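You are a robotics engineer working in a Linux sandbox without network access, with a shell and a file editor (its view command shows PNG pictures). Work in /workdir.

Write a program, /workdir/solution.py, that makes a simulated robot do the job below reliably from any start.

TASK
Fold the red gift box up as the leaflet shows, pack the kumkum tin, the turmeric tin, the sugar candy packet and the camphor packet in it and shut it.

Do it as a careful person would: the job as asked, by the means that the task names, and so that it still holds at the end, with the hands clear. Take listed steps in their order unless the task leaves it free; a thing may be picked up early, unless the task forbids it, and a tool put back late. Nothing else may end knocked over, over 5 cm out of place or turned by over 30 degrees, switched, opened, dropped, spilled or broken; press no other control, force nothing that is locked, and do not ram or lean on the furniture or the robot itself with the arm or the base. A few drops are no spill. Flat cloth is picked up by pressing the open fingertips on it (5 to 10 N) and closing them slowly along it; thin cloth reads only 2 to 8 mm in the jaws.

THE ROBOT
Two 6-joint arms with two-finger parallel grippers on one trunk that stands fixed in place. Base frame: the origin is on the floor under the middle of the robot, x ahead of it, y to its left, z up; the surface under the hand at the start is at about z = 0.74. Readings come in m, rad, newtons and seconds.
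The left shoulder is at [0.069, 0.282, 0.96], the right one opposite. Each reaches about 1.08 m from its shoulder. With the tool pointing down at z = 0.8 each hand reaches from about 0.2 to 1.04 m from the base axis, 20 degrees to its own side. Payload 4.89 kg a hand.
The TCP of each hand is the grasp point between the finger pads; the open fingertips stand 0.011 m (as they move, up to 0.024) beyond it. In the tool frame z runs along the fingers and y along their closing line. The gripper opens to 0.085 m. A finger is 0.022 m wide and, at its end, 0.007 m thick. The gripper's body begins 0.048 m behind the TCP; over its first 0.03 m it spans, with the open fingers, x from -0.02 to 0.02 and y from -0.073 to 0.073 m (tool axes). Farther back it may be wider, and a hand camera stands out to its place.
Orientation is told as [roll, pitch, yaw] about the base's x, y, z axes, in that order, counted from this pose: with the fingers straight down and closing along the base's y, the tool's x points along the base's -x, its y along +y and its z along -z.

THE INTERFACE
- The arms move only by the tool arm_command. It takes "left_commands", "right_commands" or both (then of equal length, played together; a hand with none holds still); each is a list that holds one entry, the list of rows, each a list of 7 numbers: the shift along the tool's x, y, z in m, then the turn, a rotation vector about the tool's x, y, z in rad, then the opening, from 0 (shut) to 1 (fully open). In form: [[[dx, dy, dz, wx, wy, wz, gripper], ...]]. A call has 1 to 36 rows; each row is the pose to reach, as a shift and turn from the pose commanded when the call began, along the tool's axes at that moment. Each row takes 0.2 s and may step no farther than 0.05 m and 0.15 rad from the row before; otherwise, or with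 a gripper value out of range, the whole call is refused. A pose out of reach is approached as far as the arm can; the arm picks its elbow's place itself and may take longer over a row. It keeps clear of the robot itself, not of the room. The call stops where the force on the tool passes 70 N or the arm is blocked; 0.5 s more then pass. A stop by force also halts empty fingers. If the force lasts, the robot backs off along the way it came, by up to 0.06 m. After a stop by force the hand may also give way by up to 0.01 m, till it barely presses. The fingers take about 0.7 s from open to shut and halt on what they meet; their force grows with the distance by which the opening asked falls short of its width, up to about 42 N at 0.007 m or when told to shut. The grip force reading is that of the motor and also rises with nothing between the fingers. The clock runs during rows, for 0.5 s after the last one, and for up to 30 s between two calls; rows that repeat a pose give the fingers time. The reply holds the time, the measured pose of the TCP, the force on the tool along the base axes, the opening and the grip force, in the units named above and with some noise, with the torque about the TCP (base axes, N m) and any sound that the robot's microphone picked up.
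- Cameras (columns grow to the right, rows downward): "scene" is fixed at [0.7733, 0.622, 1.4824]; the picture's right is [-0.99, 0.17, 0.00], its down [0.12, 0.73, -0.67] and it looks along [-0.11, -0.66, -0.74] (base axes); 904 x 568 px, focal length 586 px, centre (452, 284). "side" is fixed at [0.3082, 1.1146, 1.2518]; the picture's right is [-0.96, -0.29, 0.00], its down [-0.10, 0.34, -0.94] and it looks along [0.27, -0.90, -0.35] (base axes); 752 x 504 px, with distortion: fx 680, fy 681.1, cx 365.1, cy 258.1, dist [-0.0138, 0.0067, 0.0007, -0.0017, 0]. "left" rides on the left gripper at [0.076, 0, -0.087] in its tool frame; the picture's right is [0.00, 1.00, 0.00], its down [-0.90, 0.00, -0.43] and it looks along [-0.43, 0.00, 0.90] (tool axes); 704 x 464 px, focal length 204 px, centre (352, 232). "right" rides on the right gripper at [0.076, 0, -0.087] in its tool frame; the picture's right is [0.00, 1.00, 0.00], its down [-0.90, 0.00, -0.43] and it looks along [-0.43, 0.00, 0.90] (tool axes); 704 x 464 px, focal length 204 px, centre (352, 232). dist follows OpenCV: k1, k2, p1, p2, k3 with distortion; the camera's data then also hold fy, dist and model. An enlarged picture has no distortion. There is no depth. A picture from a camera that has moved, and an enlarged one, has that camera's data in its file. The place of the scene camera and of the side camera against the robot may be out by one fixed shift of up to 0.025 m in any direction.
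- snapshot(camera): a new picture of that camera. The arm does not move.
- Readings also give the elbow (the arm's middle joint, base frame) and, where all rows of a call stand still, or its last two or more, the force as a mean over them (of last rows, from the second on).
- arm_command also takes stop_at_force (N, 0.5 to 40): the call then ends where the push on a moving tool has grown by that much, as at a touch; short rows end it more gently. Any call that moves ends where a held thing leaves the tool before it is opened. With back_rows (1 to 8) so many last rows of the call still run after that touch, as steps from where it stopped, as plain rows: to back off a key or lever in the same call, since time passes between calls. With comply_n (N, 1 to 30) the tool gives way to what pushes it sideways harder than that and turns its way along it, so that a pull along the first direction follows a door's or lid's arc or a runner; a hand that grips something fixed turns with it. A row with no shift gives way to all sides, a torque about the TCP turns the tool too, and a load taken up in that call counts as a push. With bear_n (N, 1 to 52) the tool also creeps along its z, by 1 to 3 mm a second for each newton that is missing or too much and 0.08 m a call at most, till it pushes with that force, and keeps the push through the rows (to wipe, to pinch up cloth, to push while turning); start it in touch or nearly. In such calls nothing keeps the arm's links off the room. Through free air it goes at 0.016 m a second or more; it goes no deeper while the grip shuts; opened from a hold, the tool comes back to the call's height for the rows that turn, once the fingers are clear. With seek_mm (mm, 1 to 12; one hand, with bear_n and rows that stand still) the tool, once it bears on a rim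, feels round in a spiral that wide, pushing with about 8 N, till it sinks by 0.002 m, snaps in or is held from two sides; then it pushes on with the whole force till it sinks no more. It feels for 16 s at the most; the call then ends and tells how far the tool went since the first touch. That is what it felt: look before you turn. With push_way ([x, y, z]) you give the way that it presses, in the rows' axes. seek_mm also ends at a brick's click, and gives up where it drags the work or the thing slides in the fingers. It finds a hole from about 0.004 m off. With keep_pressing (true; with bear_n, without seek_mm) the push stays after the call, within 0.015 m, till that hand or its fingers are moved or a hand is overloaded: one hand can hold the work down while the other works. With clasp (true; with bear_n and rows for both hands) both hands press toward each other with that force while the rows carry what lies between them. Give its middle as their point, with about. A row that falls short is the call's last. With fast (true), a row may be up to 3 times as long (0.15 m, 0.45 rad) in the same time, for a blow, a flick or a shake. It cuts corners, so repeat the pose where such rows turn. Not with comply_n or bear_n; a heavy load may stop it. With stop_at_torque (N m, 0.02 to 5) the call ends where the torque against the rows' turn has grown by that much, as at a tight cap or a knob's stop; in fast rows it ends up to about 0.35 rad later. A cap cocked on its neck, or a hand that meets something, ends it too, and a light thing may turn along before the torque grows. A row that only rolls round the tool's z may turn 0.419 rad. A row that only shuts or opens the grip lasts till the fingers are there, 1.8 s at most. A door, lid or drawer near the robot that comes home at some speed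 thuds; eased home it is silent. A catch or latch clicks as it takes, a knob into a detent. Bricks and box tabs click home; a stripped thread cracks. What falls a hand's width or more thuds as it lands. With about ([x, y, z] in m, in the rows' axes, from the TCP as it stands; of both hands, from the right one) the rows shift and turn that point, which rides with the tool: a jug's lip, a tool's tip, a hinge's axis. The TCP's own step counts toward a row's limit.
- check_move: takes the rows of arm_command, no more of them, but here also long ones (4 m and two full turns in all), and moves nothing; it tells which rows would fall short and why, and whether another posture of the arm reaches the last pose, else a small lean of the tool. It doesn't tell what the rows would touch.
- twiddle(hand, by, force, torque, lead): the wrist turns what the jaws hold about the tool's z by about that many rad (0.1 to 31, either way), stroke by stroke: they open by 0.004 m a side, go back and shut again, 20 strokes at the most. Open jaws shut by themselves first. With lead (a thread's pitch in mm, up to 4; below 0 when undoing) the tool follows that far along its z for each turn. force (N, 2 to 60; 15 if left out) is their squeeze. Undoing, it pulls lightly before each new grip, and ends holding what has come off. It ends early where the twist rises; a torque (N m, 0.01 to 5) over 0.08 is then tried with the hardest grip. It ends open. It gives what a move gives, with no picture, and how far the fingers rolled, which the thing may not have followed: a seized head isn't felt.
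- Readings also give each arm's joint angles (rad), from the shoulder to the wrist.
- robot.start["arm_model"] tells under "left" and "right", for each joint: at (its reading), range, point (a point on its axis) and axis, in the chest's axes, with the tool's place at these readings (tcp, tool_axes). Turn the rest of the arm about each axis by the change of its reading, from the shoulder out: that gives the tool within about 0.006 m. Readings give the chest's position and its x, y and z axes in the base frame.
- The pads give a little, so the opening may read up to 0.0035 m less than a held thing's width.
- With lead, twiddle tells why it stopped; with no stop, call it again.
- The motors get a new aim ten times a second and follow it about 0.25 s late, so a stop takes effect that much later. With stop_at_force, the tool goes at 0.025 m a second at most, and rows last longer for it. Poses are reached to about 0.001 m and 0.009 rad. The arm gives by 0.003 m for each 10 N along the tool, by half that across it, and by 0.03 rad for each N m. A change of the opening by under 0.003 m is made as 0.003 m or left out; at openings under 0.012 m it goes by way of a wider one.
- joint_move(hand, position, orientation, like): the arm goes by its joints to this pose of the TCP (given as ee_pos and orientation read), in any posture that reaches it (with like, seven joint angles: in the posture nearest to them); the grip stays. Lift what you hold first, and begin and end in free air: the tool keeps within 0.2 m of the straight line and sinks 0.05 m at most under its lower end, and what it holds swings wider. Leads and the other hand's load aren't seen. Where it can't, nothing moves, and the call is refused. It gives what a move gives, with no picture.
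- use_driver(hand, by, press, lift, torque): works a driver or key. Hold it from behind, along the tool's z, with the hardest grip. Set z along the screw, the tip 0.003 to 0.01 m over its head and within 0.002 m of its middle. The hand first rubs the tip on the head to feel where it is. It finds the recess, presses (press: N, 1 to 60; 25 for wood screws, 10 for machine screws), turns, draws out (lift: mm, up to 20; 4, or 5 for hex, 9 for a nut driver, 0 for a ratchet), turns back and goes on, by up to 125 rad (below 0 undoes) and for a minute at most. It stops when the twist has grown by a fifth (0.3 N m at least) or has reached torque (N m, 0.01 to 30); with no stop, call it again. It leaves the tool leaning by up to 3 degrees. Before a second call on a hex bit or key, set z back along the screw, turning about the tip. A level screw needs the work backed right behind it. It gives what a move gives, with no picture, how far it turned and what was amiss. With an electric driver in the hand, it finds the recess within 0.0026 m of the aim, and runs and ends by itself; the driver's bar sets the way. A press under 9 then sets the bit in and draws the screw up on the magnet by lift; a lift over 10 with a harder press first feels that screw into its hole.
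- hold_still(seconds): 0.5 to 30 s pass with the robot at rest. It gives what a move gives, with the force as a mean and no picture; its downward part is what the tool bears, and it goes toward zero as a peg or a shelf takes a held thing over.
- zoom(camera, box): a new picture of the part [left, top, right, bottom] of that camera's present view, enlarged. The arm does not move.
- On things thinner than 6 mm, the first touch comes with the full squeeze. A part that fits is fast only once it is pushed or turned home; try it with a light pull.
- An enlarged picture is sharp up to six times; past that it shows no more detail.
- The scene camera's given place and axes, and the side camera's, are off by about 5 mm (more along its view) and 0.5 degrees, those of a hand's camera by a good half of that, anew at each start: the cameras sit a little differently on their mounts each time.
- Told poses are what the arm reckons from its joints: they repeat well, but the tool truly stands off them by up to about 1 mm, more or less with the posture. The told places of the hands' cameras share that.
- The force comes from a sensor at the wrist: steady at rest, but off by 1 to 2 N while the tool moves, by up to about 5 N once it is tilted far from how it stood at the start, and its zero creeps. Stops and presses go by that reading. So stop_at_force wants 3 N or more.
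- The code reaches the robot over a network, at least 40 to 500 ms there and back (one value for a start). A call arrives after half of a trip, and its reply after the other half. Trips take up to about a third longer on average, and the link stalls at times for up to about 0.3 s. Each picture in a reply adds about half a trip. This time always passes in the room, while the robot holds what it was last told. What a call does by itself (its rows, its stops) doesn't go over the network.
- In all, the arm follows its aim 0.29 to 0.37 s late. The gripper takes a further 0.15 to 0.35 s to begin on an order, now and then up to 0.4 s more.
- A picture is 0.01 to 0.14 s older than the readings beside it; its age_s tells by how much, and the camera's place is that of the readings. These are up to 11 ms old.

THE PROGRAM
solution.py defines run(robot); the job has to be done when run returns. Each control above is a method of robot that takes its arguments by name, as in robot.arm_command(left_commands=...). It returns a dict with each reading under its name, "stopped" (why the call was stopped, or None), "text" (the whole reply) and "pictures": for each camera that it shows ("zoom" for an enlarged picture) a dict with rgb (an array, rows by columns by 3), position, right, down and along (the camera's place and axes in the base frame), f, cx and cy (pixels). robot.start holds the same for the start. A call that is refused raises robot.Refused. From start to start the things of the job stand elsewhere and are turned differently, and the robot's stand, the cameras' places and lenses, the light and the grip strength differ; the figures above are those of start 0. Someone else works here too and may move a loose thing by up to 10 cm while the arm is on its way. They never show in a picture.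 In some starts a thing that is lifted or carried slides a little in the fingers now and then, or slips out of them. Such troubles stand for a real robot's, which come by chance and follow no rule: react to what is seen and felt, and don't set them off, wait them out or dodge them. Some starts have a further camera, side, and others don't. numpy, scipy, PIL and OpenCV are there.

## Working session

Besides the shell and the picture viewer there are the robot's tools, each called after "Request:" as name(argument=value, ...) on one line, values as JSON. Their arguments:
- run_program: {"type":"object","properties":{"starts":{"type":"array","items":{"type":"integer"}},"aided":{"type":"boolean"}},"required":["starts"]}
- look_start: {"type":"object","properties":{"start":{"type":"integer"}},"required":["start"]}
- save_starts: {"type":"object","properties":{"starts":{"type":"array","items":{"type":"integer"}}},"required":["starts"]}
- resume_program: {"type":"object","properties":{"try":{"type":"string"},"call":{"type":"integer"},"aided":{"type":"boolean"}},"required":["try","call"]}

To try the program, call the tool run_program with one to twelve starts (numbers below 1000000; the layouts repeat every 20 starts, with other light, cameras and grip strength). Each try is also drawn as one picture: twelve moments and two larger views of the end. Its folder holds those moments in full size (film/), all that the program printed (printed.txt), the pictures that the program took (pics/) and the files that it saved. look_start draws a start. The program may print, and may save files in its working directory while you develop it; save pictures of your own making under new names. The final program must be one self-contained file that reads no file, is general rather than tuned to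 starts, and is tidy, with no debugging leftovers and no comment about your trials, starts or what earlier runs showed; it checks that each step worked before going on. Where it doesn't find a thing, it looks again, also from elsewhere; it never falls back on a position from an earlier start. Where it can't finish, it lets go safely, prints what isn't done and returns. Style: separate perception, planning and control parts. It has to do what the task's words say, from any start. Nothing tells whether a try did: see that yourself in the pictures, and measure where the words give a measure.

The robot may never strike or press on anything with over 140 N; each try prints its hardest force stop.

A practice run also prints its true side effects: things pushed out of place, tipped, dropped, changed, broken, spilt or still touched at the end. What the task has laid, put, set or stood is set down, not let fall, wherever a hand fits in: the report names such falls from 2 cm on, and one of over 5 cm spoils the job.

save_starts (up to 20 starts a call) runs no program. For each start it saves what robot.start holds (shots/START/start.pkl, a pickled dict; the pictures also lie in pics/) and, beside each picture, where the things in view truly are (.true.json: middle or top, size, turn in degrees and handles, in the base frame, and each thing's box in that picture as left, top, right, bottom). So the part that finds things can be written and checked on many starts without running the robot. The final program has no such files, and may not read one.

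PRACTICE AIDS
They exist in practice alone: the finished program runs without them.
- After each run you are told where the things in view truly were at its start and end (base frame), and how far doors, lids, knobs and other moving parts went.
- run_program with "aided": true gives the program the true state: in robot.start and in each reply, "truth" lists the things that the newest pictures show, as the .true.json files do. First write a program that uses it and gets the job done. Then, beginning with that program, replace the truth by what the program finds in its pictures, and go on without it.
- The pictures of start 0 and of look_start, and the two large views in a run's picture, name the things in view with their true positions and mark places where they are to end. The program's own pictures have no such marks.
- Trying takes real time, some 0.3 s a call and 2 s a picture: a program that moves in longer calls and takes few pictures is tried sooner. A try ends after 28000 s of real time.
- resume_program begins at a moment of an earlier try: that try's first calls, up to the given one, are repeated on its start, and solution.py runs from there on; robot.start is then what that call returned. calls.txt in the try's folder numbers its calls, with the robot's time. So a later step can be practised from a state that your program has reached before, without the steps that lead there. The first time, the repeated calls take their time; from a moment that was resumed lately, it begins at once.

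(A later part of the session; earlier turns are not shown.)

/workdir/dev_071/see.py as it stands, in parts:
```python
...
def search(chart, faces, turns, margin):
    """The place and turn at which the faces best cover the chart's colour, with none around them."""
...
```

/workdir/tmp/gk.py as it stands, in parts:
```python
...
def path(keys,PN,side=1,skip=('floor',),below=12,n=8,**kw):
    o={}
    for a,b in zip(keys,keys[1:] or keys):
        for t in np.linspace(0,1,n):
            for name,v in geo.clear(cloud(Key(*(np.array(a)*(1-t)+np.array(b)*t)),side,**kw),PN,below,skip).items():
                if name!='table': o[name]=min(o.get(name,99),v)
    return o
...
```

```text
truly, at the end (base frame, m): red gift box middle [0.532, 0.0, 0.741], turned -90.0 degrees; kumkum tin middle [0.508, 0.005, 0.755], turned 143.0 degrees; red gift box inside top [0.536, 0.0, 0.743], turned -90.0 degrees; turmeric tin middle [0.557, 0.006, 0.755], turned -52.0 degrees; sugar candy packet middle [0.53, -0.05, 0.755], turned -180.0 degrees; camphor packet middle [0.526, 0.058, 0.754], turned 1.0 degrees; red gift box right wall top middle [0.533, -0.09, 0.796], turned to 92.1 degrees (shut 90.0, open 0.0); red gift box left wall top middle [0.532, 0.09, 0.796], turned to 90.7 degrees (shut 90.0, open 0.0); red gift box right front ear middle [0.501, -0.09, 0.768], turned to 89.5 degrees (shut 90.0, open 0.0); red gift box left front ear middle [0.5, 0.09, 0.768], turned to 89.5 degrees (shut 90.0, open 0.0); red gift box right outer wall middle [0.533, -0.093, 0.769], turned to 89.5 degrees (shut 90.0, open 0.0); red gift box left outer wall middle [0.532, 0.094, 0.769], turned to 89.5 degrees (shut 90.0, open 0.0); red gift box right lid wing middle [0.533, -0.082, 0.775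], turned to 90.7 degrees (shut 90.0, open 0.0); red gift box left lid wing middle [0.532, 0.082, 0.775], turned to 89.3 degrees (shut 90.0, open 0.0); red gift box right inner wall middle [0.533, -0.086, 0.769], turned to 87.1 degrees (shut 90.0, open 0.0); red gift box left inner wall middle [0.532, 0.086, 0.769], turned to 88.6 degrees (shut 90.0, open 0.0)
truly, parts that move: red gift box left lid wing turns from 90 (shut) to 0 (open) degrees: 0 at the start, 0 to 156.4 on the way, 89.3 at the end; red gift box left back ear turns from 90 (shut) to 0 (open) degrees: 0 at the start, -72.7 to 156.9 on the way, 89.5 at the end; red gift box lid turns from 90 (shut) to 0 (open) degrees: -0 at the start, -9.8 to 90.3 on the way, 90.3 at the end; red gift box left wall top turns from 90 (shut) to 0 (open) degrees: 0 at the start, 0 to 99 on the way, 90.7 at the end; red gift box left outer wall turns from 90 (shut) to 0 (open) degrees: -0 at the start, -0.2 to 90.4 on the way, 89.5 at the end; red gift box left inner wall turns from 90 (shut) to 0 (open) degrees: 0 at the start, 0 to 109.6 on the way, 88.6 at the end; red gift box tuck flap turns from 90 (shut) to 0 (open) degrees: -0 at the start, -0 to 100.9 on the way, 89.2 at the end; red gift box back wall turns from 90 (shut) to 0 (open) degrees: -0 at the start, -0 to 160.8 on the way, 90.9 at the end
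The box is folded, packed and shut.

start 102: the program ran to its end; ended at 658 s after 335 calls; force stops 0; side effects: none; picture: runs/071_start102/film.png
truly, at the start (base frame, m): red gift box middle [0.53, 0.026, 0.741], turned -107.0 degrees; kumkum tin middle [0.506, 0.32, 0.752], turned -39.0 degrees; red gift box inside top [0.534, 0.024, 0.743], turned -107.0 degrees; turmeric tin middle [0.809, 0.156, 0.752], turned 91.0 degrees; sugar candy packet middle [0.582, -0.348, 0.752], turned 104.0 degrees; camphor packet middle [0.655, -0.213, 0.751], turned 29.0 degrees; red gift box left front ear middle [0.484, 0.159, 0.741], turned to -0.0 degrees (shut 90.0, open 0.0); red gift box left inner wall middle [0.582, 0.2, 0.741], turned to 0.0 degrees (shut 90.0, open 0.0); red gift box left wall top middle [0.574, 0.171, 0.741], turned to 0.0 degrees (shut 90.0, open 0.0); red gift box left outer wall middle [0.565, 0.142, 0.741], turned to -0.0 degrees (shut 90.0, open 0.0); red gift box left back ear middle [0.642, 0.112, 0.741], turned to 0.0 degrees (shut 90.0, open 0.0); red gift box front wall middle [0.45, 0.049, 0.741], turned to 0.0 degrees (shut 90.0, open 0.0); red gift box right lid wing middle [0.662, -0.12, 0.741], turned to 0.0 degrees (shut 90.0, open 0.0); red gift box right back ear middle [0.577, -0.108, 0.741], turned to 0.0 degrees (shut 90.0, open 0.0); red gift box back wall middle [0.611, 0.002, 0.741], turned to -0.0 degrees (shut 90.0, open 0.0); red gift box right inner wall middle [0.479, -0.149, 0.741], turned to 0.0 degrees (shut 90.0, open 0.0)
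truly, at the end (base frame, m): red gift box middle [0.522, 0.038, 0.741], turned -90.0 degrees; kumkum tin middle [0.497, 0.043, 0.755], turned -26.0 degrees; red gift box inside top [0.526, 0.038, 0.743], turned -90.0 degrees; turmeric tin middle [0.545, 0.043, 0.755], turned 105.0 degrees; sugar candy packet middle [0.519, -0.013, 0.755], turned 180.0 degrees; camphor packet middle [0.516, 0.095, 0.754], turned 2.0 degrees; red gift box right wall top middle [0.523, -0.052, 0.797], turned to 87.0 degrees (shut 90.0, open 0.0); red gift box left wall top middle [0.522, 0.128, 0.796], turned to 90.7 degrees (shut 90.0, open 0.0); red gift box right front ear middle [0.491, -0.052, 0.768], turned to 89.5 degrees (shut 90.0, open 0.0); red gift box left front ear middle [0.49, 0.128, 0.768], turned to 89.5 degrees (shut 90.0, open 0.0); red gift box right outer wall middle [0.523, -0.056, 0.769], turned to 89.5 degrees (shut 90.0, open 0.0); red gift box left outer wall middle [0.522, 0.132, 0.769], turned to 89.5 degrees (shut 90.0, open 0.0); red gift box right lid wing middle [0.522, -0.044, 0.776], turned to 90.3 degrees (shut 90.0, open 0.0); red gift box left lid wing middle [0.522, 0.12, 0.776], turned to 89.8 degrees (shut 90.0, open 0.0); red gift box right inner wall middle [0.523, -0.048, 0.77], turned to 92.2 degrees (shut 90.0, open 0.0); red gift box left inner wall middle [0.522, 0.124, 0.769], turned to 88.5 degrees (shut 90.0, open 0.0)
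truly, parts that move: red gift box left front ear turns from 90 (shut) to 0 (open) degrees: -0 at the start, -69.3 to 155.1 on the way, 89.5 at the end; red gift box left inner wall turns from 90 (shut) to 0 (open) degrees: 0 at the start, 0 to 108.6 on the way, 88.5 at the end; red gift box left wall top turns from 90 (shut) to 0 (open) degrees: 0 at the start, 0 to 98.9 on the way, 90.7 at the end; red gift box left outer wall turns from 90 (shut) to 0 (open) degrees: -0 at the start, -0.2 to 90.4 on the way, 89.5 at the end; red gift box left back ear turns from 90 (shut) to 0 (open) degrees: 0 at the start, -71.3 to 153.8 on the way, 89.5 at the end; red gift box front wall turns from 90 (shut) to 0 (open) degrees: 0 at the start, 0 to 158.1 on the way, 89.3 at the end; red gift box right lid wing turns from 90 (shut) to 0 (open) degrees: 0 at the start, 0 to 158.7 on the way, 90.3 at the end; red gift box right back ear turns from 90 (shut) to 0 (open) degrees: 0 at the start, -71.3 to 154.4 on the way, 89.5 at the end
The box is folded, packed and shut.

start 103: the program ran to its end; ended at 796 s after 352 calls; force stops 0; side effects: none; picture: runs/071_start103/film.png
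truly, at the start (base frame, m): red gift box middle [0.614, 0.017, 0.741], turned -111.0 degrees; kumkum tin middle [0.712, 0.276, 0.752], turned 1.0 degrees; red gift box inside top [0.617, 0.015, 0.743], turned -111.0 degrees; turmeric tin middle [0.918, 0.048, 0.752], turned 50.0 degrees; sugar candy packet middle [0.563, -0.407, 0.752], turned -74.0 degrees; camphor packet middle [0.755, -0.225, 0.751], turned 100.0 degrees; red gift box left front ear middle [0.579, 0.154, 0.741], turned to -0.0 degrees (shut 90.0, open 0.0); red gift box left inner wall middle [0.68, 0.186, 0.741], turned to 0.0 degrees (shut 90.0, open 0.0); red gift box left wall top middle [0.669, 0.158, 0.741], turned to 0.0 degrees (shut 90.0, open 0.0); red gift box left outer wall middle [0.658, 0.129, 0.741], turned to -0.0 degrees (shut 90.0, open 0.0); red gift box left back ear middle [0.733, 0.093, 0.741], turned to 0.0 degrees (shut 90.0, open 0.0); red gift box front wall middle [0.536, 0.047, 0.741], turned to 0.0 degrees (shut 90.0, open 0.0); red gift box back wall middle [0.692, -0.014, 0.741], turned to -0.0 degrees (shut 90.0, open 0.0); red gift box left lid wing middle [0.807, 0.05, 0.741], turned to 0.0 degrees (shut 90.0, open 0.0); red gift box right front ear middle [0.495, -0.06, 0.741], turned to -0.0 degrees (shut 90.0, open 0.0); red gift box lid middle [0.769, -0.044, 0.741], turned to -0.0 degrees (shut 90.0, open 0.0)
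truly, at the end (base frame, m): red gift box middle [0.571, 0.001, 0.741], turned -90.0 degrees; kumkum tin middle [0.549, 0.005, 0.755], turned 29.0 degrees; red gift box inside top [0.575, 0.001, 0.743], turned -90.0 degrees; turmeric tin middle [0.595, 0.006, 0.755], turned 65.0 degrees; sugar candy packet middle [0.567, -0.051, 0.755], turned 0.0 degrees; camphor packet middle [0.565, 0.058, 0.754], turned 1.0 degrees; red gift box right wall top middle [0.571, -0.089, 0.797], turned to 90.3 degrees (shut 90.0, open 0.0); red gift box left wall top middle [0.571, 0.091, 0.797], turned to 89.8 degrees (shut 90.0, open 0.0); red gift box right front ear middle [0.539, -0.089, 0.768], turned to 89.5 degrees (shut 90.0, open 0.0); red gift box left front ear middle [0.539, 0.091, 0.768], turned to 89.5 degrees (shut 90.0, open 0.0); red gift box right outer wall middle [0.571, -0.093, 0.769], turned to 89.5 degrees (shut 90.0, open 0.0); red gift box left outer wall middle [0.571, 0.094, 0.769], turned to 89.5 degrees (shut 90.0, open 0.0); red gift box right lid wing middle [0.571, -0.081, 0.775], turned to 90.7 degrees (shut 90.0, open 0.0); red gift box left lid wing middle [0.571, 0.083, 0.775], turned to 90.6 degrees (shut 90.0, open 0.0); red gift box right inner wall middle [0.571, -0.086, 0.769], turned to 88.9 degrees (shut 90.0, open 0.0); red gift box left inner wall middle [0.571, 0.087, 0.77], turned to 89.5 degrees (shut 90.0, open 0.0)
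truly, parts that move: red gift box left front ear turns from 90 (shut) to 0 (open) degrees: -0 at the start, -69.5 to 156 on the way, 89.5 at the end; red gift box left inner wall turns from 90 (shut) to 0 (open) degrees: 0 at the start, 0 to 110.8 on the way, 89.5 at the end; red gift box left wall top turns from 90 (shut) to 0 (open) degrees: 0 at the start, 0 to 98.9 on the way, 89.8 at the end; red gift box left outer wall turns from 90 (shut) to 0 (open) degrees: -0 at the start, -0.2 to 90.4 on the way, 89.5 at the end; red gift box left back ear turns from 90 (shut) to 0 (open) degrees: 0 at the start, -69.4 to 155.9 on the way, 89.5 at the end; red gift box front wall turns from 90 (shut) to 0 (open) degrees: 0 at the start, 0 to 158.1 on the way, 89.3 at the end; red gift box back wall turns from 90 (shut) to 0 (open) degrees: -0 at the start, -0 to 159.7 on the way, 91 at the end; red gift box left lid wing turns from 90 (shut) to 0 (open) degrees: 0 at the start, 0 to 157 on the way, 90.6 at the end
The box is folded, packed and shut.

start 112: the program ran to its end; ended at 719 s after 374 calls; force stops 0; side effects: none; picture: runs/071_start112/film.png
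truly, at the start (base frame, m): red gift box middle [0.714, 0.033, 0.741], turned 64.0 degrees; kumkum tin middle [0.961, 0.236, 0.752], turned -112.0 degrees; red gift box inside top [0.71, 0.035, 0.743], turned 64.0 degrees; turmeric tin middle [0.683, 0.284, 0.752], turned -8.0 degrees; sugar candy packet middle [0.879, -0.391, 0.752], turned -152.0 degrees; camphor packet middle [0.653, -0.37, 0.751], turned 19.0 degrees; red gift box left inner wall middle [0.633, -0.13, 0.741], turned to 0.0 degrees (shut 90.0, open 0.0); red gift box left wall top middle [0.646, -0.103, 0.741], turned to 0.0 degrees (shut 90.0, open 0.0); red gift box left front ear middle [0.737, -0.106, 0.741], turned to -0.0 degrees (shut 90.0, open 0.0); red gift box left outer wall middle [0.66, -0.075, 0.741], turned to -0.0 degrees (shut 90.0, open 0.0); red gift box right lid wing middle [0.608, 0.199, 0.741], turned to 0.0 degrees (shut 90.0, open 0.0); red gift box right back ear middle [0.69, 0.173, 0.741], turned to 0.0 degrees (shut 90.0, open 0.0); red gift box left back ear middle [0.589, -0.033, 0.741], turned to 0.0 degrees (shut 90.0, open 0.0); red gift box lid middle [0.564, 0.107, 0.741], turned to -0.0 degrees (shut 90.0, open 0.0); red gift box back wall middle [0.638, 0.071, 0.741], turned to -0.0 degrees (shut 90.0, open 0.0); red gift box tuck flap middle [0.494, 0.142, 0.741], turned to -0.0 degrees (shut 90.0, open 0.0)
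truly, at the end (base frame, m): red gift box middle [0.618, -0.002, 0.741], turned -90.0 degrees; kumkum tin middle [0.596, 0.003, 0.755], turned -101.0 degrees; red gift box inside top [0.622, -0.002, 0.743], turned -90.0 degrees; turmeric tin middle [0.645, 0.004, 0.755], turned 0.0 degrees; sugar candy packet middle [0.613, -0.053, 0.755], turned 179.0 degrees; camphor packet middle [0.61, 0.055, 0.754], turned 3.0 degrees; red gift box right wall top middle [0.618, -0.093, 0.797], turned to 90.4 degrees (shut 90.0, open 0.0); red gift box left wall top middle [0.619, 0.088, 0.797], turned to 87.0 degrees (shut 90.0, open 0.0); red gift box right front ear middle [0.586, -0.092, 0.768], turned to 89.5 degrees (shut 90.0, open 0.0); red gift box left front ear middle [0.587, 0.088, 0.768], turned to 89.5 degrees (shut 90.0, open 0.0); red gift box right outer wall middle [0.618, -0.096, 0.769], turned to 89.5 degrees (shut 90.0, open 0.0); red gift box left outer wall middle [0.619, 0.091, 0.769], turned to 89.5 degrees (shut 90.0, open 0.0); red gift box right lid wing middle [0.618, -0.084, 0.774], turned to 90.3 degrees (shut 90.0, open 0.0); red gift box right inner wall middle [0.618, -0.089, 0.769], turned to 88.9 degrees (shut 90.0, open 0.0); red gift box left lid wing middle [0.619, 0.08, 0.774], turned to 88.9 degrees (shut 90.0, open 0.0); red gift box left inner wall middle [0.619, 0.084, 0.77], turned to 92.2 degrees (shut 90.0, open 0.0)
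truly, parts that move: red gift box left inner wall turns from 90 (shut) to 0 (open) degrees: 0 at the start, 0 to 109.6 on the way, 92.2 at the end; red gift box left wall top turns from 90 (shut) to 0 (open) degrees: 0 at the start, 0 to 99.1 on the way, 87 at the end; red gift box left front ear turns from 90 (shut) to 0 (open) degrees: -0 at the start, -70.7 to 154.7 on the way, 89.5 at the end; red gift box left outer wall turns from 90 (shut) to 0 (open) degrees: -0 at the start, -0.1 to 90.4 on the way, 89.5 at the end; red gift box right lid wing turns from 90 (shut) to 0 (open) degrees: 0 at the start, 0 to 157.6 on the way, 90.3 at the end; red gift box right back ear turns from 90 (shut) to 0 (open) degrees: 0 at the start, -70.7 to 157.1 on the way, 89.5 at the end; red gift box left back ear turns from 90 (shut) to 0 (open) degrees: 0 at the start, -70.7 to 152.2 on the way, 89.5 at the end; red gift box lid turns from 90 (shut) to 0 (open) degrees: -0 at the start, -8.7 to 91 on the way, 91 at the end
The box is folded, packed and shut.

start 109: the program ran to its end; ended at 686 s after 402 calls; force stops 0; side effects: none; picture: runs/071_start109/film.png
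truly, at the start (base frame, m): red gift box middle [0.628, 0.026, 0.741], turned 122.0 degrees; kumkum tin middle [0.527, 0.471, 0.752], turned 159.0 degrees; red gift box inside top [0.625, 0.024, 0.743], turned 122.0 degrees; turmeric tin middle [0.779, 0.201, 0.752], turned -133.0 degrees; sugar candy packet middle [0.461, -0.217, 0.752], turned 33.0 degrees; camphor packet middle [0.743, -0.274, 0.751], turned 173.0 degrees; red gift box left lid wing middle [0.542, -0.15, 0.741], turned to 0.0 degrees (shut 90.0, open 0.0); red gift box left back ear middle [0.62, -0.115, 0.741], turned to 0.0 degrees (shut 90.0, open 0.0); red gift box tuck flap middle [0.421, -0.105, 0.741], turned to -0.0 degrees (shut 90.0, open 0.0); red gift box lid middle [0.488, -0.063, 0.741], turned to -0.0 degrees (shut 90.0, open 0.0); red gift box back wall middle [0.557, -0.019, 0.741], turned to -0.0 degrees (shut 90.0, open 0.0); red gift box left wall top middle [0.71, -0.102, 0.741], turned to 0.0 degrees (shut 90.0, open 0.0); red gift box left outer wall middle [0.693, -0.076, 0.741], turned to -0.0 degrees (shut 90.0, open 0.0); red gift box left inner wall middle [0.726, -0.128, 0.741], turned to 0.0 degrees (shut 90.0, open 0.0); red gift box right lid wing middle [0.432, 0.022, 0.741], turned to 0.0 degrees (shut 90.0, open 0.0); red gift box right front ear middle [0.637, 0.167, 0.741], turned to -0.0 degrees (shut 90.0, open 0.0)
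truly, at the end (base frame, m): red gift box middle [0.534, 0.038, 0.741], turned -91.0 degrees; kumkum tin middle [0.512, 0.045, 0.755], turned 156.0 degrees; red gift box inside top [0.538, 0.038, 0.743], turned -91.0 degrees; turmeric tin middle [0.559, 0.044, 0.755], turned -103.0 degrees; sugar candy packet middle [0.531, -0.012, 0.755], turned -1.0 degrees; camphor packet middle [0.531, 0.092, 0.754], turned 176.0 degrees; red gift box right wall top middle [0.533, -0.052, 0.797], turned to 87.4 degrees (shut 90.0, open 0.0); red gift box left wall top middle [0.535, 0.128, 0.796], turned to 91.3 degrees (shut 90.0, open 0.0); red gift box right front ear middle [0.501, -0.052, 0.768], turned to 89.5 degrees (shut 90.0, open 0.0); red gift box left front ear middle [0.503, 0.129, 0.768], turned to 89.5 degrees (shut 90.0, open 0.0); red gift box right outer wall middle [0.533, -0.055, 0.769], turned to 89.5 degrees (shut 90.0, open 0.0); red gift box right lid wing middle [0.533, -0.044, 0.776], turned to 88.8 degrees (shut 90.0, open 0.0); red gift box left outer wall middle [0.535, 0.132, 0.769], turned to 89.5 degrees (shut 90.0, open 0.0); red gift box left lid wing middle [0.535, 0.12, 0.776], turned to 90.7 degrees (shut 90.0, open 0.0); red gift box right inner wall middle [0.533, -0.048, 0.77], turned to 91.8 degrees (shut 90.0, open 0.0); red gift box left inner wall middle [0.535, 0.125, 0.769], turned to 87.9 degrees (shut 90.0, open 0.0)
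truly, parts that move: red gift box left lid wing turns from 90 (shut) to 0 (open) degrees: 0 at the start, 0 to 159.1 on the way, 90.7 at the end; red gift box left back ear turns from 90 (shut) to 0 (open) degrees: 0 at the start, -69.2 to 155.5 on the way, 89.5 at the end; red gift box tuck flap turns from 90 (shut) to 0 (open) degrees: -0 at the start, -0 to 101.5 on the way, 89.9 at the end; red gift box lid turns from 90 (shut) to 0 (open) degrees: -0 at the start, -8 to 89.7 on the way, 89.7 at the end; red gift box back wall turns from 90 (shut) to 0 (open) degrees: -0 at the start, -0 to 159.7 on the way, 91.1 at the end; red gift box left wall top turns from 90 (shut) to 0 (open) degrees: 0 at the start, 0 to 99 on the way, 91.3 at the end; red gift box left outer wall turns from 90 (shut) to 0 (open) degrees: -0 at the start, -0.1 to 90.4 on the way, 89.5 at the end; red gift box left inner wall turns from 90 (shut) to 0 (open) degrees: 0 at the start, 0 to 110.4 on the way, 87.9 at the end
The box is folded, packed and shut.

start 110: the program ran to its end; ended at 731 s after 385 calls; force stops 0; side effects: none; picture: runs/071_start110/film.png
truly, at the start (base frame, m): red gift box middle [0.66, 0.077, 0.741], turned -152.0 degrees; kumkum tin middle [0.749, 0.295, 0.752], turned -158.0 degrees; red gift box inside top [0.662, 0.074, 0.743], turned -152.0 degrees; turmeric tin middle [0.639, 0.334, 0.752], turned 95.0 degrees; sugar candy packet middle [0.713, -0.246, 0.752], turned 35.0 degrees; camphor packet middle [0.584, -0.184, 0.751], turned -28.0 degrees; red gift box front wall middle [0.62, 0.151, 0.741], turned to 0.0 degrees (shut 90.0, open 0.0); red gift box right front ear middle [0.52, 0.095, 0.741], turned to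 -0.0 degrees (shut 90.0, open 0.0); red gift box right lid wing middle [0.65, -0.119, 0.741], turned to 0.0 degrees (shut 90.0, open 0.0); red gift box left front ear middle [0.722, 0.204, 0.741], turned to -0.0 degrees (shut 90.0, open 0.0); red gift box right back ear middle [0.599, -0.05, 0.741], turned to 0.0 degrees (shut 90.0, open 0.0); red gift box right inner wall middle [0.5, -0.01, 0.741], turned to 0.0 degrees (shut 90.0, open 0.0); red gift box right wall top middle [0.527, 0.005, 0.741], turned to 0.0 degrees (shut 90.0, open 0.0); red gift box right outer wall middle [0.554, 0.019, 0.741], turned to -0.0 degrees (shut 90.0, open 0.0); red gift box lid middle [0.74, -0.069, 0.741], turned to -0.0 degrees (shut 90.0, open 0.0); red gift box left outer wall middle [0.767, 0.135, 0.741], turned to -0.0 degrees (shut 90.0, open 0.0)
truly, at the end (base frame, m): red gift box middle [0.571, 0.033, 0.741], turned -89.0 degrees; kumkum tin middle [0.549, 0.038, 0.755], turned -143.0 degrees; red gift box inside top [0.575, 0.033, 0.743], turned -89.0 degrees; turmeric tin middle [0.595, 0.039, 0.755], turned 104.0 degrees; sugar candy packet middle [0.568, -0.018, 0.755], turned 1.0 degrees; camphor packet middle [0.565, 0.09, 0.754], turned 3.0 degrees; red gift box right wall top middle [0.573, -0.057, 0.797], turned to 88.2 degrees (shut 90.0, open 0.0); red gift box left wall top middle [0.569, 0.123, 0.797], turned to 84.6 degrees (shut 90.0, open 0.0); red gift box right front ear middle [0.541, -0.058, 0.768], turned to 89.5 degrees (shut 90.0, open 0.0); red gift box left front ear middle [0.537, 0.122, 0.768], turned to 89.5 degrees (shut 90.0, open 0.0); red gift box right outer wall middle [0.573, -0.061, 0.769], turned to 89.5 degrees (shut 90.0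, open 0.0); red gift box left outer wall middle [0.569, 0.126, 0.769], turned to 89.5 degrees (shut 90.0, open 0.0); red gift box right lid wing middle [0.572, -0.049, 0.775], turned to 90.6 degrees (shut 90.0, open 0.0); red gift box left lid wing middle [0.569, 0.115, 0.775], turned to 89.0 degrees (shut 90.0, open 0.0); red gift box right inner wall middle [0.573, -0.054, 0.77], turned to 91.1 degrees (shut 90.0, open 0.0); red gift box left inner wall middle [0.569, 0.119, 0.77], turned to 94.6 degrees (shut 90.0, open 0.0)
truly, parts that move: red gift box front wall turns from 90 (shut) to 0 (open) degrees: 0 at the start, -0.4 to 158.4 on the way, 89.3 at the end; red gift box right front ear turns from 90 (shut) to 0 (open) degrees: -0 at the start, -70.3 to 158.8 on the way, 89.5 at the end; red gift box right lid wing turns from 90 (shut) to 0 (open) degrees: 0 at the start, 0 to 156.9 on the way, 90.6 at the end; red gift box left front ear turns from 90 (shut) to 0 (open) degrees: -0 at the start, -70.3 to 158.4 on the way, 89.5 at the end; red gift box right back ear turns from 90 (shut) to 0 (open) degrees: 0 at the start, -65.8 to 153.2 on the way, 89.5 at the end; red gift box right inner wall turns from 90 (shut) to 0 (open) degrees: 0 at the start, 0 to 109.7 on the way, 91.1 at the end; red gift box right wall top turns from 90 (shut) to 0 (open) degrees: 0 at the start, 0 to 99.2 on the way, 88.2 at the end; red gift box right outer wall turns from 90 (shut) to 0 (open) degrees: -0 at the start, -0 to 90.4 on the way, 89.5 at the end
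The box is folded, packed and shut.

start 111: the program ran to its end; ended at 660 s after 363 calls; force stops 1, the hardest at 70 N; side effects: none; picture: runs/071_start111/film.png
truly, at the start (base frame, m): red gift box middle [0.54, -0.006, 0.741], turned 135.0 degrees; kumkum tin middle [0.467, 0.317, 0.752], turned -155.0 degrees; red gift box inside top [0.537, -0.009, 0.743], turned 135.0 degrees; turmeric tin middle [0.551, 0.374, 0.752], turned 35.0 degrees; sugar candy packet middle [0.62, -0.303, 0.752], turned 62.0 degrees; camphor packet middle [0.529, -0.323, 0.751], turned 92.0 degrees; red gift box left inner wall middle [0.668, -0.136, 0.741], turned to 0.0 degrees (shut 90.0, open 0.0); red gift box right front ear middle [0.518, 0.133, 0.741], turned to -0.0 degrees (shut 90.0, open 0.0); red gift box left wall top middle [0.646, -0.114, 0.741], turned to 0.0 degrees (shut 90.0, open 0.0); red gift box left back ear middle [0.562, -0.146, 0.741], turned to 0.0 degrees (shut 90.0, open 0.0); red gift box left lid wing middle [0.492, -0.197, 0.741], turned to 0.0 degrees (shut 90.0, open 0.0); red gift box front wall middle [0.599, 0.053, 0.741], turned to 0.0 degrees (shut 90.0, open 0.0); red gift box left outer wall middle [0.625, -0.092, 0.741], turned to -0.0 degrees (shut 90.0, open 0.0); red gift box left front ear middle [0.679, -0.03, 0.741], turned to -0.0 degrees (shut 90.0, open 0.0); red gift box right outer wall middle [0.455, 0.08, 0.741], turned to -0.0 degrees (shut 90.0, open 0.0); red gift box right wall top middle [0.433, 0.102, 0.741], turned to 0.0 degrees (shut 90.0, open 0.0)
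truly, at the end (base frame, m): red gift box middle [0.533, -0.001, 0.741], turned -90.0 degrees; kumkum tin middle [0.51, 0.004, 0.755], turned -139.0 degrees; red gift box inside top [0.537, -0.001, 0.743], turned -90.0 degrees; turmeric tin middle [0.558, 0.004, 0.755], turned 37.0 degrees; sugar candy packet middle [0.53, -0.053, 0.755], turned 0.0 degrees; camphor packet middle [0.526, 0.055, 0.754], turned -179.0 degrees; red gift box right wall top middle [0.533, -0.091, 0.797], turned to 88.2 degrees (shut 90.0, open 0.0); red gift box left wall top middle [0.533, 0.089, 0.797], turned to 88.6 degrees (shut 90.0, open 0.0); red gift box right front ear middle [0.501, -0.091, 0.768], turned to 89.5 degrees (shut 90.0, open 0.0); red gift box left front ear middle [0.501, 0.089, 0.768], turned to 89.5 degrees (shut 90.0, open 0.0); red gift box right outer wall middle [0.533, -0.095, 0.769], turned to 89.5 degrees (shut 90.0, open 0.0); red gift box left outer wall middle [0.533, 0.092, 0.769], turned to 89.5 degrees (shut 90.0, open 0.0); red gift box right lid wing middle [0.533, -0.083, 0.775], turned to 89.3 degrees (shut 90.0, open 0.0); red gift box left lid wing middle [0.533, 0.081, 0.775], turned to 89.2 degrees (shut 90.0, open 0.0); red gift box right inner wall middle [0.533, -0.087, 0.77], turned to 91.1 degrees (shut 90.0, open 0.0); red gift box left inner wall middle [0.533, 0.085, 0.77], turned to 90.6 degrees (shut 90.0, open 0.0)
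truly, parts that move: red gift box left inner wall turns from 90 (shut) to 0 (open) degrees: 0 at the start, 0 to 109.2 on the way, 90.6 at the end; red gift box right front ear turns from 90 (shut) to 0 (open) degrees: -0 at the start, -62.2 to 154.2 on the way, 89.5 at the end; red gift box left wall top turns from 90 (shut) to 0 (open) degrees: 0 at the start, 0 to 99 on the way, 88.6 at the end; red gift box left back ear turns from 90 (shut) to 0 (open) degrees: 0 at the start, -73.6 to 155.1 on the way, 89.5 at the end; red gift box left lid wing turns from 90 (shut) to 0 (open) degrees: 0 at the start, 0 to 156.7 on the way, 89.2 at the end; red gift box front wall turns from 90 (shut) to 0 (open) degrees: 0 at the start, 0 to 155.9 on the way, 89.4 at the end; red gift box left outer wall turns from 90 (shut) to 0 (open) degrees: -0 at the start, -0.2 to 90.4 on the way, 89.5 at the end; red gift box left front ear turns from 90 (shut) to 0 (open) degrees: -0 at the start, -62.2 to 156.9 on the way, 89.5 at the end
The box is folded, packed and shut.
```

```bash
cd /workdir; for f in runs/0[4-6]*/texts.txt; do python3 - "$f" <<'E'
import sys,re,os
f=sys.argv[1]; t=open(f).read(); d=os.path.dirname(f)
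if not os.path.exists(d+'/log.txt'): sys.exit()
L=open(d+'/log.txt').read().split('\n')
for blk in t.split('--- ')[1:]:
    m=re.search(r'stopped.*limit.*',blk)
    if m:
        n=int(blk.split()[0]); step=[l for l in L if l.startswith('==') and int(re.search(r'call (\d+)',l).group(1))<n]
        print(d[5:],n,step[-1] if step else '',m.group()[:110])
E
done
```

```text
044_start0 50 == 1 lay the blank out (call 6) stopped in row 17 (right hand): the force on the tool passed its limit at 70 N (the readings are from after th
044_start12 37 == 1 lay the blank out (call 6) stopped in row 2 (left hand): the force on the tool passed its limit at 70 N (the readings are from after the 
045_start12 65 == 2 fold the front wall (call 56) stopped in row 5 (left hand): the force on the tool passed its limit at 70 N (the readings are from after the 
047_start19 64 == 2 fold the front wall (call 55) stopped in row 7 (left hand): the force on the tool passed its limit at 70 N (the readings are from after the 
047_start7 179 == 8 fold and lock the left side (call 169) stopped in row 5 (right hand): the force on the tool passed its limit at 70 N (the readings are from after the
048_start4 40 == 1 lay the blank out (call 9) stopped in row 26 (right hand): the force on the tool passed its limit at 70 N (the readings are from after th
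048_start5 61 == 1 lay the blank out (call 9) stopped in row 3 (left hand): the force on the tool passed its limit at 70 N (the readings are from after the 
048_start9 78 == 2 fold the front wall (call 69) stopped in row 4 (left hand): the force on the tool passed its limit at 70 N (the readings are from after the 
050_start32 107 == 2 fold the front wall (call 98) stopped in row 5 (left hand): the force on the tool passed its limit at 70 N (the readings are from after the 
050_start37 64 == 2 fold the front wall (call 55) stopped in row 9 (left hand): the force on the tool passed its limit at 70 N (the readings are from after the 
051_start21 40 == 1 lay the blank out (call 9) stopped in row 25 (left hand): the force on the tool passed its limit at 70 N (the readings are from after the
051_start27 78 == 2 fold the front wall (call 69) stopped in row 4 (left hand): the force on the tool passed its limit at 70 N (the readings are from after the 
051_start39 156 == 7 fold and lock the left side (call 147) stopped in row 5 (right hand): the force on the tool passed its limit at 70 N (the readings are from after the
053_start27 78 == 2 fold the front wall (call 69) stopped in row 11 (left hand): the force on the tool passed its limit at 70 N (the readings are from after the
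053_start55 77 == 2 fold the front wall (call 68) stopped in row 5 (left hand): the force on the tool passed its limit at 70 N (the readings are from after the 
057_start62 64 == 2 fold the front wall (call 55) stopped in row 6 (left hand): the force on the tool passed its limit at 70 N (the readings are from after the 
057_start70 76 == 2 fold the front wall (call 67) stopped in row 6 (left hand): the force on the tool passed its limit at 70 N (the readings are from after the 
```

View /workdir/runs/071_start112/film.png

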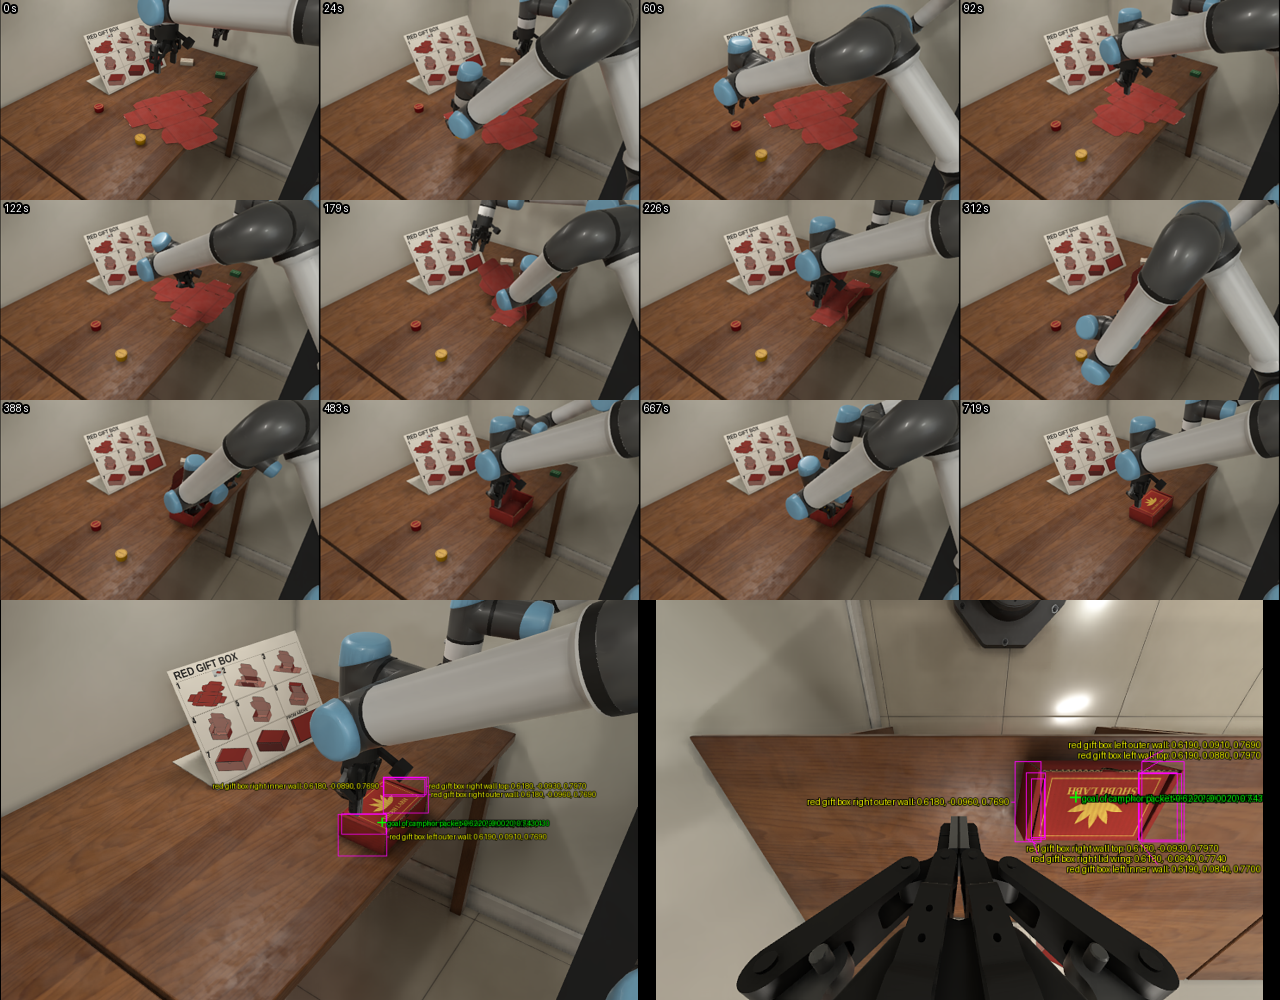

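```bash
cd /workdir; for r in 057_start70:76 057_start62:64 053_start55:77 053_start27:78; do d=${r%:*}; n=${r#*:}; echo "## $d"; grep -E "^\s+\[($((n-4))|$((n-1))|$n|$((n+1))|$((n+2))|$((n+3)))\]" runs/$d/log.txt | cut -c1-190; awk "/^--- $((n-1)) /{f=1} /^--- $((n+1)) /{f=0} f" runs/$d/texts.txt | grep -E "^---|_force|torque|ee_pos|stopped" | grep -v gripper_force | cut -c1-260 | tr '\n' ' '; echo; done
```

```text
## 057_start70
  [72] move 123s l:[-10.2  15.1   1. ] e6.5 F[-2.7 -6.6 16.7] w0.0/32 red(565,-1,741,-90,0) 
  [75] move 134s r:[ 23.9 -26.7  32.1] e1.9 F[-0.8 -6.2  2.3] w0.0/30 red(568,-1,741,-89,0) f=135
  [78] move 143s r:[ 23.4 -13.2  19.6] e7.4 F[-1.2 -5.2 21.4] w0.0/29 red(573,-2,741,-88,0) f=156 lfe=-61 rfe=-61
  [79] wait 148s r:[ 23.5 -13.1  18.7] e6.5 F[-1.1 -4.3 20.5] w0.0/29 f=158 lfe=-69 rfe=-69
--- 75 arm_command left_ee_pos: [0.5784, 0.0177, 0.765] left_force: [-0.9, 2.4, 16.0] left_ft_torque: [-0.09, -0.3, 0.15] right_ee_pos: [0.5209, -0.0242, 0.7891] right_force: [-6.2, 0.7, 2.3] right_ft_torque: [-0.2, 0.02, -0.06] --- 76 arm_command left_ee_pos: [0.5795, 0.0177, 0.7664] left_force: [-2.1, 0.4, 4.0] left_ft_torque: [0.04, -0.15, 0.11] right_ee_pos: [0.525, -0.0241, 0.7888] right_force: [-1.9, 1.6, 5.4] right_ft_torque: [-0.23, 0.05, -0.05] stopped in row 6 (left hand): the force on the tool passed its limit at 70 N (the readings are from after the stop); the commanded pose is now the measured one 
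## 057_start62
  [60] move 92s l:[-9.8 15.4  1.6] e7.1 F[-3.2 -3.8 19.1] w0.0/33 red(516,39,741,-90,0) 
  [63] move 103s r:[ 23.6 -26.9  32. ] e2.1 F[ 0.7 -6.9  3.6] w0.0/33 red(518,39,741,-90,0) lfe=-2 f=136 rfe=-2
  [66] move 112s r:[ 23.7 -14.3  19.3] e7.2 F[ 1.2 -6.9 18.6] w0.0/32 red(522,39,741,-89,0) lfe=-62 f=156 rfe=-62
  [67] wait 117s r:[ 23.7 -14.1  18.7] e6.6 F[ 1.2 -6.2 18.1] w0.0/32 lfe=-68 f=158 rfe=-68
--- 63 arm_command left_ee_pos: [0.5281, 0.0572, 0.7657] left_force: [1.7, 0.7, 17.3] left_ft_torque: [-0.4, 0.05, -0.09] right_ee_pos: [0.4707, 0.0166, 0.7889] right_force: [-6.9, -0.7, 3.6] right_ft_torque: [-0.03, 0.01, 0.04] --- 64 arm_command left_ee_pos: [0.5293, 0.058, 0.7671] left_force: [-0.8, 2.9, 4.1] left_ft_torque: [-0.2, 0.11, -0.05] right_ee_pos: [0.4746, 0.0164, 0.7884] right_force: [-1.3, -0.9, 4.6] right_ft_torque: [0.0, -0.04, 0.05] stopped in row 6 (left hand): the force on the tool passed its limit at 70 N (the readings are from after the stop); the commanded pose is now the measured one 
## 053_start55
  [73] move 103s l:[-10.   15.1   1.2] e6.7 F[-1.5 -6.2 16.1] w0.0/30 red(567,-9,741,-88,0) 
  [76] move 114s r:[ 24.1 -26.   33. ] e1.6 F[-0.2 -6.8  2.1] w0.0/32 red(570,-9,741,-87,0) f=135
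  [79] move 122s r:[ 23.1 -13.7  20.1] e7.9 F[ 1.6 -7.1 18.2] w0.0/33 red(573,-9,741,-87,0) rfe=-61 lfe=-61 f=156
  [80] wait 127s r:[ 23.3 -13.3  19.2] e7.0 F[ 1.  -5.7 17.5] w0.0/33 rfe=-68 lfe=-68 f=158
--- 76 arm_command left_ee_pos: [0.579, 0.0095, 0.7652] left_force: [0.1, -1.4, 13.8] left_ft_torque: [-0.16, -0.15, 0.09] right_ee_pos: [0.5238, -0.0338, 0.7899] right_force: [-6.8, 0.0, 2.1] right_ft_torque: [-0.02, -0.05, 0.0] --- 77 arm_command left_ee_pos: [0.5798, 0.0102, 0.7664] left_force: [-2.3, 1.6, 3.0] left_ft_torque: [-0.08, 0.02, 0.1] right_ee_pos: [0.5266, -0.0332, 0.7895] right_force: [-1.8, -1.3, 3.3] right_ft_torque: [0.04, -0.14, 0.01] stopped in row 5 (left hand): the force on the tool passed its limit at 70 N (the readings are from after the stop); the commanded pose is now the measured one 
## 053_start27
  [74] move 115s l:[-9.7 15.6  0.9] e6.5 F[ 3.4 -0.8 16.8] w0.0/18 red(469,-4,741,-88,0) 
  [77] move 125s r:[ 23.9 -26.1  32.8] e1.6 F[ 0.4 -5.7  2.4] w0.0/19 red(470,-3,741,-88,0) f=135
  [80] move 135s r:[ 23.8 -12.   20.9] e8.6 F[ 2.  -1.9 23.3] w0.0/14 red(476,-3,741,-87,0) f=154 rfe=-56 lfe=-56
  [81] wait 140s r:[ 23.9 -12.   20.9] e8.6 F[ 2.  -1.6 23.5] w0.0/14 rfe=-57 lfe=-57
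--- 77 arm_command left_ee_pos: [0.4787, 0.0144, 0.7649] left_force: [2.5, -3.5, 16.2] left_ft_torque: [0.21, 0.07, -0.18] right_ee_pos: [0.424, -0.0285, 0.7897] right_force: [-5.7, -0.6, 2.4] right_ft_torque: [-0.06, 0.15, 0.05] --- 78 arm_command left_ee_pos: [0.4794, 0.0158, 0.7658] left_force: [-1.0, -1.0, 6.1] left_ft_torque: [0.39, 0.15, -0.15] right_ee_pos: [0.4325, -0.0281, 0.7862] right_force: [-0.7, -0.8, 4.5] right_ft_torque: [-0.06, 0.05, 0.01] stopped in row 11 (left hand): the force on the tool passed its limit at 70 N (the readings are from after the stop); the commanded pose is now the measured one 
```

```bash
cd /workdir; cat runs/*/texts.txt | grep -o "passed its limit at [0-9]* N" | sort | uniq -c; cat runs/*/printed.txt | grep -o "passed its limit at [0-9]* N" | sort | uniq -c
```

```text
     17 passed its limit at 70 N
      8 passed its limit at 70 N
```

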